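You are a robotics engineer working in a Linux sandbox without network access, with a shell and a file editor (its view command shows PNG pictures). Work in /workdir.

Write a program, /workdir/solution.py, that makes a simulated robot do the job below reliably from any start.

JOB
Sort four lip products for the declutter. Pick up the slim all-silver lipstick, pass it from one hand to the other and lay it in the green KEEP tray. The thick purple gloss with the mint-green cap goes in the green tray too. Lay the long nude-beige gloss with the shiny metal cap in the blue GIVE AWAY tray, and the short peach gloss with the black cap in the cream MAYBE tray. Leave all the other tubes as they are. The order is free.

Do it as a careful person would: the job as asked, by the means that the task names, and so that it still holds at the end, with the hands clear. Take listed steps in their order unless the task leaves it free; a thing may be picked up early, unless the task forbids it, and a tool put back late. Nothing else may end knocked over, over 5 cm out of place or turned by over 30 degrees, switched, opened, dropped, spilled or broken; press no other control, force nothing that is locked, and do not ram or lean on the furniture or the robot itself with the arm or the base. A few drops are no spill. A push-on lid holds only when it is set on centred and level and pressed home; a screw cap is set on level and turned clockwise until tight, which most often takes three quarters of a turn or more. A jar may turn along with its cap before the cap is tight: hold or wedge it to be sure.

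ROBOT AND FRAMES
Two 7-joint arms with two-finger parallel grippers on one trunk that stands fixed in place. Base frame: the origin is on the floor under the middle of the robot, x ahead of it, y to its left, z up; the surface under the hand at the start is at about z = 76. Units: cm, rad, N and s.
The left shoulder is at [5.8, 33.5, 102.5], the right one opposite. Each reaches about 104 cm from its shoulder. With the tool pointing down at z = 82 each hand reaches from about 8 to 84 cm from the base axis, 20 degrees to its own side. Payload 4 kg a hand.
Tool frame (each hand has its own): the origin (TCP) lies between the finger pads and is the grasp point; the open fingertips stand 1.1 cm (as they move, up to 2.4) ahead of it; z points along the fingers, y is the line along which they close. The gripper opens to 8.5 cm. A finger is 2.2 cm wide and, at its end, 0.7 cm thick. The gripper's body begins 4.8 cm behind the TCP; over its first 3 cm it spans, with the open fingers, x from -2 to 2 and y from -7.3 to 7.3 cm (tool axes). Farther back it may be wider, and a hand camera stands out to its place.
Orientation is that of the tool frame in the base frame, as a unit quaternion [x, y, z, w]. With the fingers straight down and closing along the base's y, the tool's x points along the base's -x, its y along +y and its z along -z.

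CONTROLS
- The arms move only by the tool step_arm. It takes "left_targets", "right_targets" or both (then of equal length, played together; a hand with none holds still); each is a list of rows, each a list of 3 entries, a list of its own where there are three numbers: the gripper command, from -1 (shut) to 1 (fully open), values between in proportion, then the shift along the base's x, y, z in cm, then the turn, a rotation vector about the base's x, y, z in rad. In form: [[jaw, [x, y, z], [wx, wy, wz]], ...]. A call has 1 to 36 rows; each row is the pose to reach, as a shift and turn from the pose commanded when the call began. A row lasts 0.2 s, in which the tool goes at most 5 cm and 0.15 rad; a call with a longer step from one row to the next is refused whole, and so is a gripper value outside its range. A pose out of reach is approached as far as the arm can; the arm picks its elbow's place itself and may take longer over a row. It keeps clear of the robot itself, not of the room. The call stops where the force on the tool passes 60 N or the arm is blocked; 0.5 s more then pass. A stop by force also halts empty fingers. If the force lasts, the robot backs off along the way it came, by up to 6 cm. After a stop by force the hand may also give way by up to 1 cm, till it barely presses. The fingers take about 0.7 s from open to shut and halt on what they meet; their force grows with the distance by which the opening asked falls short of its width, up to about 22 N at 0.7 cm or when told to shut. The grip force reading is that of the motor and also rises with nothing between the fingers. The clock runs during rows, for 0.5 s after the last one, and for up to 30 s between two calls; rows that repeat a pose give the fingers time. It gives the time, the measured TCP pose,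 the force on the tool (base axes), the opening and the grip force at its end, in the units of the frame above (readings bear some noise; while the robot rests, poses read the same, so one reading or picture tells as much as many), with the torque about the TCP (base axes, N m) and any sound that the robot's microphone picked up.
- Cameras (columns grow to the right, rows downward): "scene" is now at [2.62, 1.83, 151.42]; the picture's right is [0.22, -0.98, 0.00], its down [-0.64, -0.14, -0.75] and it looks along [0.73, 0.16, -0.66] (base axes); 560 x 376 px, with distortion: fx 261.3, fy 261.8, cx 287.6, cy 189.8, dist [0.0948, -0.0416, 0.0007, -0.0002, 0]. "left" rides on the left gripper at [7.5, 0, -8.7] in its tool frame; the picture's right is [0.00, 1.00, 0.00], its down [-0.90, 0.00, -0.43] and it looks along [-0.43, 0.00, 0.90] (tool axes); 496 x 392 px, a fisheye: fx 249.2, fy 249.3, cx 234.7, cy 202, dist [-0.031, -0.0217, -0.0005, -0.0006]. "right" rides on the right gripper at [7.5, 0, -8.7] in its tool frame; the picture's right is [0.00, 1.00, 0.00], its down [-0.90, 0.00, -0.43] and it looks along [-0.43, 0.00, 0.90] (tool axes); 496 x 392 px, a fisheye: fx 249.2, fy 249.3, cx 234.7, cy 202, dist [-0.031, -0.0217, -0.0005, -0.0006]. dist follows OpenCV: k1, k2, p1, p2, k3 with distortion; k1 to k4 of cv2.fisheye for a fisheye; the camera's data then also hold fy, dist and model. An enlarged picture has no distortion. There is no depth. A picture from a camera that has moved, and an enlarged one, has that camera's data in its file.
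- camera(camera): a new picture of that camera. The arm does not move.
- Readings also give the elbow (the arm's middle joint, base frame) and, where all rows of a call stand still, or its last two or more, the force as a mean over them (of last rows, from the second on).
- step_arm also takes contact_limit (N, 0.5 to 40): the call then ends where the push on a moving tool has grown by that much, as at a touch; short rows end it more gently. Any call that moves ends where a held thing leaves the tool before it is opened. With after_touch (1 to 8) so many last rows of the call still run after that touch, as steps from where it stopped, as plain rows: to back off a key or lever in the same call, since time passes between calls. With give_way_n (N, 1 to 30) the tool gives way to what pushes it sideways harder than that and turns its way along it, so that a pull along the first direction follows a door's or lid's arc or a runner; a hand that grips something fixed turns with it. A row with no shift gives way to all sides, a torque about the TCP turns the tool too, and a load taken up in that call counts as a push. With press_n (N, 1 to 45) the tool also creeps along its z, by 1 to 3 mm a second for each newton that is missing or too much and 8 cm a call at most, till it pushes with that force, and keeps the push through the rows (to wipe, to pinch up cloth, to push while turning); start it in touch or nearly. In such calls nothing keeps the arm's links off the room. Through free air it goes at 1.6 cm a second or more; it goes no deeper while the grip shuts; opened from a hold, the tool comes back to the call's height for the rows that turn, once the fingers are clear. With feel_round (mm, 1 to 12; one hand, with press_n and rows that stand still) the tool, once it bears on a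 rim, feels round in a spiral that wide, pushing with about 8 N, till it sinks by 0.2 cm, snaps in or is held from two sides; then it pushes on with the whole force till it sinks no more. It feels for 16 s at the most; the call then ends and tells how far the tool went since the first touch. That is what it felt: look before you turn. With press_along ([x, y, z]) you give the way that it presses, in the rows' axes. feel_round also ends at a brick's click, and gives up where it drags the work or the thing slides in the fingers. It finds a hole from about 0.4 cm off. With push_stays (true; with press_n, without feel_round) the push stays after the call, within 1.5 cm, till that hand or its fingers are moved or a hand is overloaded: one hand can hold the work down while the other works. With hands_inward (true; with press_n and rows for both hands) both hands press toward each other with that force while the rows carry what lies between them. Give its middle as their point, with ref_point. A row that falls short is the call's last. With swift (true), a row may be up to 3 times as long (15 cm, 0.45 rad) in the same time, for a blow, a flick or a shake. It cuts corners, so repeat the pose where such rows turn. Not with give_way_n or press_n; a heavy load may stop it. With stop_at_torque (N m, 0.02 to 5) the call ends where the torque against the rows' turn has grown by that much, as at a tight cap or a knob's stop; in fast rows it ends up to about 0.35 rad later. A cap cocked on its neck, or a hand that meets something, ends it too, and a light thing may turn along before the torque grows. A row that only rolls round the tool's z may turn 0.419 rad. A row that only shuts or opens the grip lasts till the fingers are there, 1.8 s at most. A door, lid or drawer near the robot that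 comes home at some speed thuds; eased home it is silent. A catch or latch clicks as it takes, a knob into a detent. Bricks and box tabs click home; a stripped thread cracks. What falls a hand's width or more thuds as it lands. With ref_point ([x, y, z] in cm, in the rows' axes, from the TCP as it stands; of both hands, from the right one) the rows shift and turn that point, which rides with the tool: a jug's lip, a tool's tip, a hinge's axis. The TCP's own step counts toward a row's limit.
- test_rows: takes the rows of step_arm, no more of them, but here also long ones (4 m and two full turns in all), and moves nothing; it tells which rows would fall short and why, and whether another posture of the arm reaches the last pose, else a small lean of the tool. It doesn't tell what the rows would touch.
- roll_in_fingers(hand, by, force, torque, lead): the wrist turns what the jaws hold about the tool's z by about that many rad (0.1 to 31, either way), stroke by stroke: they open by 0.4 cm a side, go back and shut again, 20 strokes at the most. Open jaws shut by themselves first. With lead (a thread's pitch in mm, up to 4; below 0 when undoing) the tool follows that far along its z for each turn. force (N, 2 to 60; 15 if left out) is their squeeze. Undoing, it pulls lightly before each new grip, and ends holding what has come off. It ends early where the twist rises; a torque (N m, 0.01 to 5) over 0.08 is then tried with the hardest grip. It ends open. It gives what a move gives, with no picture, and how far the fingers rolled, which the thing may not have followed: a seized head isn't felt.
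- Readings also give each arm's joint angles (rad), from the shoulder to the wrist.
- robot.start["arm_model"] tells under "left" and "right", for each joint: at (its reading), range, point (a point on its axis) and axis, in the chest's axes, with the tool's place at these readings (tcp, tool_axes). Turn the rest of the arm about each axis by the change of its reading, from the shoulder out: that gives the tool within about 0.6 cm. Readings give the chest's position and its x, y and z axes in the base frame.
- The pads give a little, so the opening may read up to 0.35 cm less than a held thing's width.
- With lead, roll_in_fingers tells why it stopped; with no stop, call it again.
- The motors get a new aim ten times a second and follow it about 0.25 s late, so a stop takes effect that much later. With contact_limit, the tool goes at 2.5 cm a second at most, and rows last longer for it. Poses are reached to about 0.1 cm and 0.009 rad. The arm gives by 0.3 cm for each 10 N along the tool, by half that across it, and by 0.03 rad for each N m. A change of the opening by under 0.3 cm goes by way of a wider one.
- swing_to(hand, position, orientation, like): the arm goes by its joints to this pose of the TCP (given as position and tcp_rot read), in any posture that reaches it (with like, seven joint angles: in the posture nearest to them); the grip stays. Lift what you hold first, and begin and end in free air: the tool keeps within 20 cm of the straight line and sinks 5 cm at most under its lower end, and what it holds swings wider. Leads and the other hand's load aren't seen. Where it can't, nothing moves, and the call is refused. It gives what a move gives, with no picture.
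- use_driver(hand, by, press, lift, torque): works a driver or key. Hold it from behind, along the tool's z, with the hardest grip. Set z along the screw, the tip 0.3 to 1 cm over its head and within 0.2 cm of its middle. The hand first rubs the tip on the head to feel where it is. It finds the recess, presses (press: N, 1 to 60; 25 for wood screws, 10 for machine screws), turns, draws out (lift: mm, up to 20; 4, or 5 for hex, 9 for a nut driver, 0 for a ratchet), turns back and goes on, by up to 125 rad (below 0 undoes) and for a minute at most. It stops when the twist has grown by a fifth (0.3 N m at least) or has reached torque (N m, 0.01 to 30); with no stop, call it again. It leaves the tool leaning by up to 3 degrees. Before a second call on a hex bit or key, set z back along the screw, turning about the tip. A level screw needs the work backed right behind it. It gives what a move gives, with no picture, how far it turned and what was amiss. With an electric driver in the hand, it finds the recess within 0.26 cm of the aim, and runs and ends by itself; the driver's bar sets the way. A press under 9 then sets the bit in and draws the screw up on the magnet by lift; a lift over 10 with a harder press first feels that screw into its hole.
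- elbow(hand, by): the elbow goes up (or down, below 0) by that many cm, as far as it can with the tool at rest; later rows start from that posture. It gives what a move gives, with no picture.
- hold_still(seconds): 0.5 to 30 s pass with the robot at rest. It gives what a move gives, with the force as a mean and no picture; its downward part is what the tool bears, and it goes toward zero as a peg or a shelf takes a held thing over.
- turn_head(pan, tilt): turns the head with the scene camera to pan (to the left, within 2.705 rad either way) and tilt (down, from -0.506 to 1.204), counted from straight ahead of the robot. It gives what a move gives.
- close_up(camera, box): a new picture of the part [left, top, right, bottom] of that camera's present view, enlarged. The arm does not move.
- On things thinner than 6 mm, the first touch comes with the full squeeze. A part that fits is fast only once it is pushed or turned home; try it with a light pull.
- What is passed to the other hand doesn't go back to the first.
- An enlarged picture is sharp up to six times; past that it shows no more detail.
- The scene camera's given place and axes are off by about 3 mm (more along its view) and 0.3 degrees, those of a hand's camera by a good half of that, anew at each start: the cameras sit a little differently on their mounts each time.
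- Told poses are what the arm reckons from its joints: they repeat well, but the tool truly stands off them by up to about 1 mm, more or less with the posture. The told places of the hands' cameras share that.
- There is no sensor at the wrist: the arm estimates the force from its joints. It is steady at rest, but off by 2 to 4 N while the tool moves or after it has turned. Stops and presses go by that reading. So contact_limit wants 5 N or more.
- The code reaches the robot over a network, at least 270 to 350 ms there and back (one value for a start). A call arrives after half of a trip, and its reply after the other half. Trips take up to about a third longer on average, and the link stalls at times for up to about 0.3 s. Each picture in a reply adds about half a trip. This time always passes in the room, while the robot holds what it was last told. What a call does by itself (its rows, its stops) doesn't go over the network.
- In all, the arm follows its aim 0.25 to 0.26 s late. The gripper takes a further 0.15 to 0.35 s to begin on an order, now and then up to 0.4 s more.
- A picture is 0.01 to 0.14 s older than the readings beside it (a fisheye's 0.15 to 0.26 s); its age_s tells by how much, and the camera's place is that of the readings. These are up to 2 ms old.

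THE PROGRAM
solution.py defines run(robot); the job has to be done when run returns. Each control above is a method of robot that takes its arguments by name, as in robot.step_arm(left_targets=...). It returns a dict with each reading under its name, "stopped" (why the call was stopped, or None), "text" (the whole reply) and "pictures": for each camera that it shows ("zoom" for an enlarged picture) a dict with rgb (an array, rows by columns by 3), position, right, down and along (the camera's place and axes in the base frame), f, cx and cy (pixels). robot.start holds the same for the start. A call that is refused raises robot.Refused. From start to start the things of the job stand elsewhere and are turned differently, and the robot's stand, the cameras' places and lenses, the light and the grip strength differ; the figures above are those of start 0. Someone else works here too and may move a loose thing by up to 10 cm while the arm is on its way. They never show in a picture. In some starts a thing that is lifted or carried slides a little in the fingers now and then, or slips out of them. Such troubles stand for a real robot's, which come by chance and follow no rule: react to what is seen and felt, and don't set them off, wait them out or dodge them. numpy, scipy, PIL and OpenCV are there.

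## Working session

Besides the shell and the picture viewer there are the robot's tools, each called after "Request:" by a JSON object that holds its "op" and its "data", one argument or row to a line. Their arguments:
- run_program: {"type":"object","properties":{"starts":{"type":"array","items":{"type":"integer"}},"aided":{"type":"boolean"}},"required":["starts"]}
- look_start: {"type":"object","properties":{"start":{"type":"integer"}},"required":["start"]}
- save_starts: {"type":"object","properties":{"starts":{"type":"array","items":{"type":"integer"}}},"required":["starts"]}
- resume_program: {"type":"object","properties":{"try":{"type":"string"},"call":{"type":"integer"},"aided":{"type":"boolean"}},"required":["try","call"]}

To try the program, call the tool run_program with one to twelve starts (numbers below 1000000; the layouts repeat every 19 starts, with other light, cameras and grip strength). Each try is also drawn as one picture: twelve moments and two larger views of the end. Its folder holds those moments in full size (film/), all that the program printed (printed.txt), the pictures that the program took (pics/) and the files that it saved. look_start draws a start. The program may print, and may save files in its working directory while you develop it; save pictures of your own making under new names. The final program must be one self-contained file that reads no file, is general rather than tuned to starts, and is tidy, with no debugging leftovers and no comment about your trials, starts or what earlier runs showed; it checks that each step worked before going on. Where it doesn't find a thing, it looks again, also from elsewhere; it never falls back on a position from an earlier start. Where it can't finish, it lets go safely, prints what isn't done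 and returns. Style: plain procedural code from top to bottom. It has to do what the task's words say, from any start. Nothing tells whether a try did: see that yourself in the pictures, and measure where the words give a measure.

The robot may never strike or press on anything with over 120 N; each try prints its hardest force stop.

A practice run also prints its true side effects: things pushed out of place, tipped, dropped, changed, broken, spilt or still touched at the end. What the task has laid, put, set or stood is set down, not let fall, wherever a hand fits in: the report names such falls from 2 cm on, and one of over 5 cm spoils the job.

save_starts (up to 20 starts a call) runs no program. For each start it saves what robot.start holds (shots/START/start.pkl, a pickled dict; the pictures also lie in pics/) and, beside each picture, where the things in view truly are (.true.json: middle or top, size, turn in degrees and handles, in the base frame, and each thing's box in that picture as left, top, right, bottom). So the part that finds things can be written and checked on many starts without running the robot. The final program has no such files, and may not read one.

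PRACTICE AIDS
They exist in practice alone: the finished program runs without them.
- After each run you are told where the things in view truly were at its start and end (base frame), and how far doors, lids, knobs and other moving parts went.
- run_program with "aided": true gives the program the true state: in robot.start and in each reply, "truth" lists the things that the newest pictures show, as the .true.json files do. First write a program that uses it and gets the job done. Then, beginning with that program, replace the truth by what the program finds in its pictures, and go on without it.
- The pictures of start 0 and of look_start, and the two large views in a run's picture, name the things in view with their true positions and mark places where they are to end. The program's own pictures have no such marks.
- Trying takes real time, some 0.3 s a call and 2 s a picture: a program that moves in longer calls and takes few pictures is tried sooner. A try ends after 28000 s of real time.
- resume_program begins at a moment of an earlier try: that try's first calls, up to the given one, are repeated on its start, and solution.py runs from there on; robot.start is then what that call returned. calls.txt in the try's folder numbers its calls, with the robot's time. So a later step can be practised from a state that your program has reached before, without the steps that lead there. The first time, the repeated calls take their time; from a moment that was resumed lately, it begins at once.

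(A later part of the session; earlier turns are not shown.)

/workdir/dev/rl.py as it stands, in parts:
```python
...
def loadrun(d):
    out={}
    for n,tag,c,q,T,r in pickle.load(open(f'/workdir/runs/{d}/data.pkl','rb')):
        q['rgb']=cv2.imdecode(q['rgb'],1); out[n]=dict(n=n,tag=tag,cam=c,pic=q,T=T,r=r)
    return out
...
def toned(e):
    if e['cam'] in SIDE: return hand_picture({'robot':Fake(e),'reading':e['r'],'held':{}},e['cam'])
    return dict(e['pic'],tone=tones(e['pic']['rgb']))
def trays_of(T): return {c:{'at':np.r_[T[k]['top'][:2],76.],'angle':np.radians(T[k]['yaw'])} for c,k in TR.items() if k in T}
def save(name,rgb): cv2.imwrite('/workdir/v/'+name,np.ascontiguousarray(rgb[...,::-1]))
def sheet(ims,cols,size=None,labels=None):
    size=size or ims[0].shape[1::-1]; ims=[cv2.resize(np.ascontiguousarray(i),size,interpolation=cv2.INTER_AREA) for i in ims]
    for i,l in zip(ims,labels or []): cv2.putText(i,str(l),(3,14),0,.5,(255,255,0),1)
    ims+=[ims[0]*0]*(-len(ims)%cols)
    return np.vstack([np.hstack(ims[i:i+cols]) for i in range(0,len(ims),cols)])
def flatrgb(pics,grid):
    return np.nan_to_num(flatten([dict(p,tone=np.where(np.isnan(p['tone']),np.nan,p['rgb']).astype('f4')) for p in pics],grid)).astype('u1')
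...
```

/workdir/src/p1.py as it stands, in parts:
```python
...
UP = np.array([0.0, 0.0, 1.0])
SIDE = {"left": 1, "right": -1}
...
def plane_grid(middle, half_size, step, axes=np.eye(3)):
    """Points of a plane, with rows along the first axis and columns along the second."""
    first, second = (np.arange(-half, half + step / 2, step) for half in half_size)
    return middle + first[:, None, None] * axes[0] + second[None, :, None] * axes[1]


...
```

Request:
{"op": "run_program", "data": {
  "starts": [0,11,13,21],
  "aided": true
}}

```text
start 0: the program ran to its end; ended at 268 s after 110 calls; force stops 0; side effects: none; picture: runs/009_start0/film.png
truly, at the start (base frame, cm): slim cherry lipstick middle [62.0, 0.4, 76.6], turned -22.0 degrees; keep tray top [77.0, 17.4, 76.4], turned 83.0 degrees; orchid shimmer lip gloss middle [67.5, -12.1, 77.1], turned -14.0 degrees; nude lip gloss middle [52.9, -11.5, 76.7], turned -174.0 degrees; give away tray top [81.1, -20.9, 76.4], turned -115.0 degrees; peach mini lip gloss middle [59.0, 21.3, 76.7], turned -39.0 degrees; maybe tray top [82.2, -2.0, 76.4], turned 7.0 degrees; peach mini lip gloss wand middle [60.0, 22.5, 76.7], turned -39.0 degrees; nude lip gloss wand middle [53.1, -13.4, 76.7], turned -174.0 degrees; pink mini lip gloss wand middle [60.9, 21.3, 76.6], turned -39.0 degrees; pink mini lip gloss middle [60.1, 20.4, 76.6], turned -39.0 degrees; dusty rose lip gloss wand middle [63.0, 21.6, 76.7], turned -40.0 degrees; dusty rose lip gloss middle [61.9, 20.3, 76.7], turned -40.0 degrees; plum lip gloss wand middle [63.8, 20.1, 76.7], turned -40.0 degrees; plum lip gloss middle [62.7, 18.9, 76.7], turned -40.0 degrees; slim lilac lip gloss wand middle [64.7, 19.2, 76.5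], turned -41.0 degrees
truly, at the end (base frame, cm): slim cherry lipstick middle [75.4, 19.5, 77.0], turned -54.0 degrees; keep tray top [77.0, 17.4, 76.4], turned 83.0 degrees; orchid shimmer lip gloss middle [75.6, 14.5, 77.5], turned -78.0 degrees; nude lip gloss middle [82.4, -19.7, 77.1], turned 138.0 degrees; give away tray top [81.1, -20.9, 76.4], turned -115.0 degrees; peach mini lip gloss middle [79.8, -4.0, 77.1], turned -36.0 degrees; maybe tray top [82.2, -2.0, 76.4], turned 7.0 degrees; glass of water middle [50.0, -50.0, 80.6], turned -90.0 degrees; makeup brush middle [56.0, -39.0, 77.6], turned -10.0 degrees; swatch tile middle [58.0, 50.5, 76.3], turned -87.0 degrees; digital scale tare button middle [57.0, -66.4, 77.9], slid to -0.0 (shut 0.0, open 0.2); pink mini lip gloss wand middle [60.9, 21.3, 76.6], turned -39.0 degrees; pink mini lip gloss middle [60.1, 20.4, 76.6], turned -39.0 degrees; dusty rose lip gloss wand middle [63.0, 21.6, 76.7], turned -40.0 degrees; dusty rose lip gloss middle [61.9, 20.3, 76.7], turned -40.0 degrees; digital scale middle [66.0, -61.5, 76.9], turned -94.0 degrees
truly, parts that move: digital scale tare button slides from 0 (shut) to 2 (open) mm: -0 at the start, -0 to -0 on the way, -0 at the end; spray button slides from 0 (shut) to 6 (open) mm: -0 at the start, -0 to -0 on the way, -0 at the end; pocket mirror lid turns from 0 (shut) to 125 (open) degrees: -0 at the start, -0 to -0 on the way, -0 at the end
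Not done: set()

start 11: the program crashed; ended at 46 s after 17 calls; force stops 0; side effects: none; picture: runs/009_start11/film.png
truly, at the start (base frame, cm): slim cherry lipstick middle [67.0, -4.6, 76.6], turned -22.0 degrees; keep tray top [86.9, 17.5, 76.4], turned 118.0 degrees; orchid shimmer lip gloss middle [72.5, -17.1, 77.1], turned -14.0 degrees; nude lip gloss middle [57.9, -16.5, 76.7], turned -174.0 degrees; give away tray top [86.2, -28.5, 76.4], turned 101.0 degrees; peach mini lip gloss middle [64.0, 16.3, 76.7], turned -39.0 degrees; maybe tray top [93.8, -2.2, 76.4], turned 6.0 degrees; nude lip gloss wand middle [58.1, -18.4, 76.7], turned -174.0 degrees; pink mini lip gloss middle [65.1, 15.3, 76.6], turned -39.0 degrees; peach mini lip gloss wand middle [65.0, 17.5, 76.7], turned -39.0 degrees; pink mini lip gloss wand middle [65.9, 16.3, 76.6], turned -39.0 degrees; dusty rose lip gloss middle [66.9, 15.3, 76.7], turned -40.0 degrees; plum lip gloss middle [67.7, 13.8, 76.7], turned -40.0 degrees; dusty rose lip gloss wand middle [68.0, 16.6, 76.7], turned -40.0 degrees; clear lip gloss wand middle [65.3, -17.1, 76.7], turned 176.0 degrees; pearl lip oil middle [68.6, 10.8, 76.9], turned -40.0 degrees
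truly, at the end (base frame, cm): slim cherry lipstick middle [67.0, -4.6, 76.6], turned -22.0 degrees; keep tray top [86.9, 17.5, 76.4], turned 118.0 degrees; orchid shimmer lip gloss middle [72.5, -17.1, 77.1], turned -14.0 degrees; nude lip gloss middle [57.8, -16.9, 76.7], turned -173.0 degrees; give away tray top [86.2, -28.5, 76.4], turned 101.0 degrees; peach mini lip gloss middle [64.0, 16.3, 76.7], turned -39.0 degrees; maybe tray top [93.8, -2.2, 76.4], turned 6.0 degrees; nude lip gloss wand middle [58.0, -18.8, 76.7], turned -173.0 degrees; clear lip gloss wand middle [65.3, -17.1, 76.7], turned 176.0 degrees; clear lip gloss middle [65.4, -15.2, 76.7], turned 176.0 degrees; coral lip gloss middle [66.7, -18.2, 76.7], turned -4.0 degrees; coral lip gloss wand middle [66.9, -16.4, 76.7], turned -4.0 degrees; orchid shimmer lip gloss wand middle [72.9, -15.7, 77.1], turned -14.0 degrees; slim cherry lipstick cap middle [68.8, -0.1, 76.6], turned -22.0 degrees; makeup brush middle [61.0, -44.0, 77.6], turned -10.0 degrees; give away tray middle [86.2, -28.5, 77.4], turned 101.0 degrees
truly, parts that move: digital scale tare button slides from 0 (shut) to 2 (open) mm: -0 at the start, -0 to -0 on the way, -0 at the end
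Trying again: the right hand has not got the nude gloss.
Traceback (most recent call last):
  File "solution.py", line 1024, in run
    try: _run(_Proxy(robot))
         ~~~~^^^^^^^^^^^^^^^
  File "solution.py", line 929, in run
    survey(rig, scene)
    ~~~~~~^^^^^^^^^^^^
  File "solution.py", line 720, in survey
    park(rig, hand)
    ~~~~^^^^^^^^^^^
  File "solution.py", line 685, in park
    move(rig, hand, raised(pose, 3), aloft(hand, raised(pose, 3)), short_by=3)
    ~~~~^^^^^^^^^^^^^^^^^^^^^^^^^^^^^^^^^^^^^^^^^^^^^^^^^^^^^^^^^^^^^^^^^^^^^^
  File "solution.py", line 653, in move
    raise RuntimeError(f"the {hand} hand stopped short")
RuntimeError: the right hand stopped short

start 13: the program crashed; ended at 51 s after 20 calls; force stops 0; side effects: gloss nude is still touched; picture: runs/009_start13/film.png
truly, at the start (base frame, cm): slim cherry lipstick middle [67.0, -9.6, 76.6], turned -22.0 degrees; keep tray top [92.4, 19.5, 76.4], turned 73.0 degrees; orchid shimmer lip gloss middle [72.5, -22.1, 77.1], turned -14.0 degrees; nude lip gloss middle [57.9, -21.5, 76.7], turned -174.0 degrees; give away tray top [83.0, -24.7, 76.4], turned 87.0 degrees; peach mini lip gloss middle [64.0, 11.3, 76.7], turned -39.0 degrees; maybe tray top [92.7, -3.5, 76.4], turned -159.0 degrees; peach mini lip gloss wand middle [65.0, 12.5, 76.7], turned -39.0 degrees; pink mini lip gloss middle [65.1, 10.3, 76.6], turned -39.0 degrees; pink mini lip gloss wand middle [65.9, 11.3, 76.6], turned -39.0 degrees; dusty rose lip gloss middle [66.9, 10.3, 76.7], turned -40.0 degrees; plum lip gloss middle [67.7, 8.8, 76.7], turned -40.0 degrees; dusty rose lip gloss wand middle [68.0, 11.6, 76.7], turned -40.0 degrees; plum lip gloss wand middle [68.8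, 10.1, 76.7], turned -40.0 degrees; slim lilac lip gloss middle [69.1, 8.6, 76.5], turned -41.0 degrees; pearl lip oil middle [68.6, 5.8, 76.9], turned -40.0 degrees
truly, at the end (base frame, cm): slim cherry lipstick middle [67.0, -9.6, 76.6], turned -22.0 degrees; keep tray top [92.4, 19.5, 76.4], turned 73.0 degrees; orchid shimmer lip gloss middle [72.5, -22.1, 77.1], turned -14.0 degrees; nude lip gloss middle [82.1, -24.1, 81.1], turned 180.0 degrees; give away tray top [83.0, -24.7, 76.4], turned 87.0 degrees; peach mini lip gloss middle [64.0, 11.3, 76.7], turned -39.0 degrees; maybe tray top [92.7, -3.5, 76.4], turned -159.0 degrees; nude lip gloss wand middle [82.1, -26.0, 81.1], turned 180.0 degrees; give away tray middle [83.0, -24.7, 77.4], turned 87.0 degrees; orchid shimmer lip gloss wand middle [72.9, -20.7, 77.1], turned -14.0 degrees; coral lip gloss middle [66.7, -23.2, 76.7], turned -4.0 degrees; coral lip gloss wand middle [66.9, -21.4, 76.7], turned -4.0 degrees; clear lip gloss wand middle [65.3, -22.1, 76.7], turned 176.0 degrees; clear lip gloss middle [65.4, -20.2, 76.7], turned 176.0 degrees; alcohol spray bottle middle [85.0, -49.0, 81.9], turned -90.0 degrees; spray button middle [85.0, -49.0, 89.2], slid to -0.0 (shut 0.0, open 0.6)
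truly, parts that move: spray button slides from 0 (shut) to 6 (open) mm: -0 at the start, -0 to -0 on the way, -0 at the end
Trying again: the right hand stopped short.
Traceback (most recent call last):
  File "solution.py", line 932, in run
    if name not in scene["done"] and tries[name] < 4 and not advance(rig, scene, name):
                                                             ~~~~~~~^^^^^^^^^^^^^^^^^^
  File "solution.py", line 916, in advance
    lay_in_tray(rig, scene, hand)
    ~~~~~~~~~~~^^^^^^^^^^^^^^^^^^
  File "solution.py", line 881, in lay_in_tray
    set_down(rig, hand, pose)
    ~~~~~~~~^^^^^^^^^^^^^^^^^
  File "solution.py", line 854, in set_down
    carry_to(rig, hand, pose)
    ~~~~~~~~^^^^^^^^^^^^^^^^^
  File "solution.py", line 849, in carry_to
    move(rig, hand, *(raised(goal, height - to_base(goal, middle)[2]) for goal in (level, pose)))
    ~~~~^^^^^^^^^^^^^^^^^^^^^^^^^^^^^^^^^^^^^^^^^^^^^^^^^^^^^^^^^^^^^^^^^^^^^^^^^^^^^^^^^^^^^^^^^
  File "solution.py", line 653, in move
    raise RuntimeError(f"the {hand} hand stopped short")
RuntimeError: the right hand stopped short

During handling of the above exception, another exception occurred:

Traceback (most recent call last):
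  File "solution.py", line 1024, in run
    try: _run(_Proxy(robot))
         ~~~~^^^^^^^^^^^^^^^
  File "solution.py", line 939, in run
    lay_on_table(rig, scene, hand)
    ~~~~~~~~~~~~^^^^^^^^^^^^^^^^^^
  File "solution.py", line 866, in lay_on_table
    set_down(rig, hand, pose)
    ~~~~~~~~^^^^^^^^^^^^^^^^^
  File "solution.py", line 854, in set_down
    carry_to(rig, hand, pose)
    ~~~~~~~~^^^^^^^^^^^^^^^^^
  File "solution.py", line 849, in carry_to
    move(rig, hand, *(raised(goal, height - to_base(goal, middle)[2]) for goal in (level, pose)))
    ~~~~^^^^^^^^^^^^^^^^^^^^^^^^^^^^^^^^^^^^^^^^^^^^^^^^^^^^^^^^^^^^^^^^^^^^^^^^^^^^^^^^^^^^^^^^^
  File "solution.py", line 653, in move
    raise RuntimeError(f"the {hand} hand stopped short")
RuntimeError: the right hand stopped short

start 21: the program ran to its end; ended at 277 s after 113 calls; force stops 0; side effects: none; picture: runs/009_start21/film.png
truly, at the start (base frame, cm): slim cherry lipstick middle [62.0, -9.6, 76.6], turned -22.0 degrees; keep tray top [76.9, 22.4, 76.4], turned 176.0 degrees; orchid shimmer lip gloss middle [67.5, -22.1, 77.1], turned -14.0 degrees; nude lip gloss middle [52.9, -21.5, 76.7], turned -174.0 degrees; give away tray top [84.0, -31.0, 76.4], turned 20.0 degrees; peach mini lip gloss middle [59.0, 11.3, 76.7], turned -39.0 degrees; maybe tray top [77.0, -4.8, 76.4], turned 83.0 degrees; nude lip gloss wand middle [53.1, -23.4, 76.7], turned -174.0 degrees; peach mini lip gloss wand middle [60.0, 12.5, 76.7], turned -39.0 degrees; pink mini lip gloss middle [60.1, 10.3, 76.6], turned -39.0 degrees; pink mini lip gloss wand middle [60.9, 11.3, 76.6], turned -39.0 degrees; dusty rose lip gloss middle [61.9, 10.3, 76.7], turned -40.0 degrees; dusty rose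 lip gloss wand middle [63.0, 11.6, 76.7], turned -40.0 degrees; clear lip gloss wand middle [60.3, -22.1, 76.7], turned 176.0 degrees; plum lip gloss middle [62.7, 8.9, 76.7], turned -40.0 degrees; plum lip gloss wand middle [63.8, 10.1, 76.7], turned -40.0 degrees
truly, at the end (base frame, cm): slim cherry lipstick middle [78.2, 20.6, 77.0], turned -47.0 degrees; keep tray top [76.9, 22.4, 76.4], turned 176.0 degrees; orchid shimmer lip gloss middle [73.8, 21.8, 77.5], turned -36.0 degrees; nude lip gloss middle [85.9, -30.8, 77.1], turned 96.0 degrees; give away tray top [84.0, -31.0, 76.4], turned 20.0 degrees; peach mini lip gloss middle [76.4, -5.0, 77.1], turned -17.0 degrees; maybe tray top [77.0, -4.8, 76.4], turned 83.0 degrees; swatch tile middle [58.0, 40.5, 76.3], turned -87.0 degrees; glass of water middle [50.0, -60.0, 80.6], turned -90.0 degrees; makeup brush middle [56.0, -49.0, 77.6], turned -10.0 degrees; clear lip gloss wand middle [60.3, -22.1, 76.7], turned 176.0 degrees; coral lip gloss middle [61.7, -23.2, 76.7], turned -4.0 degrees; cotton pad middle [60.3, 63.6, 76.3], its own corners [[57.1, 69.0, 76.3], [55.4, 60.8, 76.3], [63.5, 58.2, 76.3], [65.2, 66.6, 76.3]], 100% lying open; clear lip gloss middle [60.4, -20.2, 76.7], turned 176.0 degrees; dispenser dish middle [71.5, 61.5, 85.1], slid to -0.0 (shut 0.0, open 0.8); coral lip gloss wand middle [61.9, -21.4, 76.7], turned -4.0 degrees
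truly, parts that move: dispenser dish slides from 0 (shut) to 8 (open) mm: -0 at the start, -0 to -0 on the way, -0 at the end; pocket mirror lid turns from 0 (shut) to 125 (open) degrees: -0 at the start, -0 to -0 on the way, -0 at the end; spray button slides from 0 (shut) to 6 (open) mm: -0 at the start, -0 to -0 on the way, -0 at the end; lip palette lid turns from 0 (shut) to 125 (open) degrees: -0 at the start, -0 to -0 on the way, -0 at the end
Not done: set()
```

```bash
cd /workdir; for s in 0 11; do echo == $s; cut -c1-170 runs/009_start$s/log.txt | grep -v "tray 5"; done;  for s in 13 21; do echo == $s; grep -E "PRINT|STOP|MOVED|None|SOUND|off|END|REFUS" runs/009_start$s/log.txt | cut -c1-200; done
```

```text
== 0
[8 t17] find5 nude gloss [ 53.92 -13.06  76.7 ] -84 s0.86 err [0.08 0.85] 0 z76.7 tilt90
[8 t17] grasp left c5.0 p0 ends0 mid[0.   0.   1.86] ax[1. 0. 0.] table 3.8
[8 t17] grasp right c1.0 p20 ends0 mid[-0.25  0.    2.13] ax[-0.94 -0.   -0.34] tray 3.8
[10 t33] find1 nude gloss [ 53.19 -13.1   76.7 ] -83 s0.69 err [0.04 0.13] 1 z76.7 tilt90
[10 t33] grasp right c1.0 p20 ends0 mid[-0.25  0.    2.13] ax[-0.94 -0.   -0.34] tray 3.8
[15 t43] jaw right 0.30 w 1.35 F 21.9 [1.5, 0.6, -1.2] [ 53.3  -13.69  78.8 ]
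[16 t45] place right c0.1 [ 81.62 -21.57  79.19  48.    20.     0.  ]
[18 t49] inhand right nude gloss off [ 0.07 -0.12  0.05] tilt 91 w 1.35
[18 t49] tray 1 blue [ 81.35 -20.95] 66 err [ 0.25 -0.05  0.55]
[18 t49] place right c0.1 [ 81.02 -21.32  79.19  48.    20.     0.  ]
[21 t56] jaw right 2.10 w 2.08 F 0.0 [-1.4, -1.1, 1.6] [ 80.96 -21.32  79.08]
[24 t60] find1 nude gloss None true (array([ 81.34, -20.87,  77.1 ]), np.float64(3.9793506945470716), 90)
[31 t66] find5 peach gloss [60.64 22.7  76.7 ] 52 s0.87 err [ 0.77 -0.39] 1 z76.7 tilt90
[31 t66] grasp left c6.5 p0 ends1 mid[0.6  0.   1.29] ax[ 0 -1  0] tray 8.5
[31 t66] grasp right c40.3 p35 ends0 mid[1.04 0.   3.24] ax[0.82 0.   0.57] tray 2.8
[33 t84] find1 peach gloss [59.71 22.7  76.7 ] 51 s0.76 err [0.18 0.33] 0 z76.7 tilt90
[33 t84] grasp left c5.2 p0 ends1 mid[0.6  0.   1.29] ax[ 0 -1  0] tray 8.5
[38 t99] jaw left 5.00 w 6.16 F 22.2 [2.0, 2.9, -0.3] [59.26 23.01 78.02]
[39 t100] place left c1.6 [ 80.83  -1.74  78.53 -48.    30.     0.  ]
[41 t106] inhand left peach gloss off [0.3  0.03 0.02] tilt 91 w 6.16
[41 t106] tray 1 cream [82.45 -1.9 ] 8 err [0.25 0.1  0.94]
[41 t106] place left c1.5 [ 79.57  -2.14  78.51 -36.    25.     0.  ]
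[44 t115] jaw left 6.80 w 6.89 F 0.0 [-1.1, 1.8, 2.1] [79.57 -2.13 78.51]
[47 t118] find1 peach gloss [80.54 -2.6  77.1 ] 54 s0.46 err [0.22 0.23] 0 z77.1 tilt90
[54 t126] find5 purple gloss [ 68.81 -10.97  77.12] 83 s0.75 err [ 0.29 -1.  ] 7 z77.1 tilt90
[54 t126] grasp left c3.2 p45 ends0 mid[-0.39  0.    1.71] ax[-0.71 -0.   -0.71] tray 4.640000000000001
[54 t126] grasp right c3.0 p35 ends0 mid[-1.05  0.    1.23] ax[0.82 0.   0.57] tray 4.640000000000001
[56 t142] find1 purple gloss [ 67.97 -10.91  77.12] 76 s0.93 err [ 0.14 -0.17] 0 z77.1 tilt90
[56 t142] grasp right c2.2 p35 ends0 mid[-0.23  0.    1.81] ax[0.82 0.   0.57] tray 4.640000000000001
[61 t152] jaw right 1.14 w 2.31 F 21.2 [-0.3, 0.5, 1.6] [ 67.78 -11.74  78.81]
[62 t153] place right c0.6 [76.6  14.57 79.13 18.   35.    0.  ]
[64 t157] inhand right purple gloss off [-0.22  0.   -0.07] tilt 90 w 2.31
[64 t157] tray 1 green [77.25 17.38] 83 err [ 0.25 -0.02  0.09]
[64 t157] place right c0.6 [76.09 14.52 79.13 12.   35.    0.  ]
[67 t165] jaw right 2.94 w 2.91 F 0.0 [0.8, 0.9, -2.2] [76.08 14.56 79.11]
[70 t168] find1 purple gloss [77.05 14.78 77.52] 12 s0.93 err [ 0.34 -0.03] 0 z77.5 tilt90
[77 t177] find5 silver lipstick [63.77  2.87 76.62] 69 s0.92 err [ 0.5  -0.71] 1 z76.6 tilt90
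[77 t177] grasp left c5.8 p0 ends0 mid[0.   0.   1.94] ax[-1. -0. -0.] table 3.6399999999999997
[77 t177] grasp right c2.0 p5 ends0 mid[-2.69  0.    1.8 ] ax[1.   0.   0.09] hand 3.6399999999999997
[79 t197] find1 silver lipstick [62.98  2.59 76.62] 68 s0.81 err [-0.05 -0.09] 0 z76.6 tilt90
[79 t197] grasp right c2.0 p5 ends0 mid[-2.69  0.    1.8 ] ax[1.   0.   0.09] hand 3.6399999999999997
[84 t207] jaw right 0.14 w 1.25 F 22.2 [0.7, -0.2, 1.3] [63.99  4.83 78.6 ]
[88 t226] inhand right silver lipstick off [-0.01  0.15 -0.22] tilt 97 w 1.25
[91 t232] jaw left 0.14 w 1.17 F 22.2 [0.1, 2.7, -0.3] [48.    1.56 82.6 ]
[92 t234] jaw right 2.84 w 2.83 F 0.0 [0.9, 0.9, 0.4] [52.5  -1.75 82.06]
[95 t241] place left c1.2 [76.2  19.13 79.1  36.   10.    0.  ]
[97 t248] inhand left silver lipstick off [ 0.1  -0.05  0.18] tilt 90 w 1.17
[97 t248] tray 1 green [76.97 17.46] 84 err [-0.03  0.06  1.32]
[97 t248] place left c1.2 [75.42 19.39 79.1  36.   10.    0.  ]
[100 t255] jaw left 1.94 w 1.87 F 0.0 [-0.3, -1.3, -0.3] [75.44 19.47 79.13]
[103 t259] find1 silver lipstick None true (array([77.38, 20.94, 77.  ]), np.float64(0.6283185307179586), 90)
[110 t265] PRINT Not done: set()
[110 t265] END real 232 cpu 56
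== 11
[8 t17] find5 nude gloss [ 58.19 -18.22  76.7 ] -84 s0.96 err [0.16 0.11] 0 z76.7 tilt90
[8 t17] grasp left c6.4 p15 ends0 mid[0.   0.   2.14] ax[0.97 0.   0.26] table 3.8
[8 t17] grasp right c1.9 p15 ends0 mid[0.   0.   2.14] ax[-0.97 -0.   -0.26] tray 3.8
[10 t33] find1 nude gloss [ 58.11 -18.02  76.7 ] -83 s0.83 err [-0.04  0.05] 1 z76.7 tilt90
[10 t33] grasp right c2.0 p15 ends0 mid[0.   0.   2.14] ax[-0.97 -0.   -0.26] tray 3.8
[15 t43] jaw right 0.30 w 1.37 F 35.8 [0.8, -0.6, 3.2] [ 58.2  -18.6   78.77]
[16 t45] SOUND heard: thud
[16 t45] PRINT Trying again: the right hand has not got the nude gloss.
[17 t46] STOPPED step_arm stopped in row 1 (right hand): the held thing left the tool; the commanded pose is now the measured one
[17 t46] move off right [  2.2    0.61 -11.45   0.    -0.     0.  ] goal [ 56.   -19.22  94.     1.69   0.26  -0.  ] [-0.208, 0.866, -0.588, 1.475, 0.227, 0.885, 1.351]
[17 t46] Traceback (most recent call last):
  File "solution.py", line 1024, in run
    try: _run(_Proxy(robot))
         ~~~~^^^^^^^^^^^^^^^
  File "solution.py", line 929, in run
    survey(rig, scene)
    ~~~~~~^^^^^^^^^^^^
  File "solution.py", line 720, in survey
    park(rig, hand)
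    ~~~~^^^^^^^^^^^
  File "solution.py", line 685, in park
    move(rig, hand, raised(pose, 3), aloft(hand, raised(pose, 3)), short_by=3)
    ~~~~^^^^^^^^^^^^^^^^^^^^^^^^^^^^^^^^^^^^^^^^^^^^^^^^^^^^^^^^^^^^^^^^^^^^^^
  File "solution.py", line 653, in move
    raise RuntimeError(f"the {hand} hand stopped short")
RuntimeError: the right hand stopped short

[17 t46] END real 42 cpu 8
== 13
[18 t47] inhand right nude gloss off [-0.04  0.01  0.06] tilt 90 w 1.37
[19 t50] move off right [-0.08 -0.87 -0.07 -0.    0.    0.13] goal [ 82.12 -24.69  83.     1.57   0.    -0.26] [0.086, 1.389, -0.436, 0.093, 0.443, 1.545, 1.445]
[19 t50] PRINT Trying again: the right hand stopped short.
[20 t51] move off right [ 31.85 -25.63  -0.1   -0.     0.    -0.12] goal [50.   -0.   83.06  1.57  0.    0.  ] [0.094, 1.408, -0.386, 0.04, 0.396, 1.581, 1.459]
[20 t51] END real 52 cpu 9
== 21
[18 t51] inhand right nude gloss off [-0.1   0.03 -0.03] tilt 90 w 1.36
[24 t62] find1 nude gloss None true (array([ 84.33, -30.97,  77.1 ]), np.float64(3.246312408709453), 90)
[41 t108] inhand left peach gloss off [-0.24 -0.04  0.07] tilt 90 w 6.16
[66 t163] inhand right purple gloss off [-0.15  0.03 -0.03] tilt 90 w 2.31
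[91 t232] inhand right silver lipstick off [ 0.05  0.38 -0.26] tilt 100 w 1.23
[100 t255] inhand left silver lipstick off [-2.06  2.3  -0.48] tilt 89 w 1.15
[106 t266] find1 silver lipstick None true (array([79.99, 22.27, 77.  ]), np.float64(0.7504915783575618), 90)
[113 t274] PRINT Not done: set()
[113 t274] END real 244 cpu 62
```

```bash
cd /workdir/dev; cat > t6.py <<'EOF'
from rl import *
ims=[];lab=[]
for d in sys.argv[1:]:
    R=loadrun(d); ns=[n for n in R if R[n]['tag']=='hand_picture<g' or 1]
    ns=[n for n in R if R[n]['cam'] in SIDE and R[n]['r'][R[n]['cam']+'_grip_width']>8 and R[n]['r'][R[n]['cam']+'_position'][0]>68]
    for n in ns[:4]: ims.append(R[n]['pic']['rgb'][50:300,100:380]); lab.append(n)
    last=[toned(R[n]) for n in sorted(R)[-5:]]
    for c,t in trays_of(R[max(R)]['T']).items(): ims.append(flatrgb(last,plane_grid(t['at']+UP,(11,12),.08))[::-1,::-1]); lab.append(c)
    ims.append(ims[-1]*0); lab.append('')
save('a.png',sheet(ims,4,(392,350),lab))
EOF
python t6.py 009_start0 009_start21
```

```text
(no output)
```

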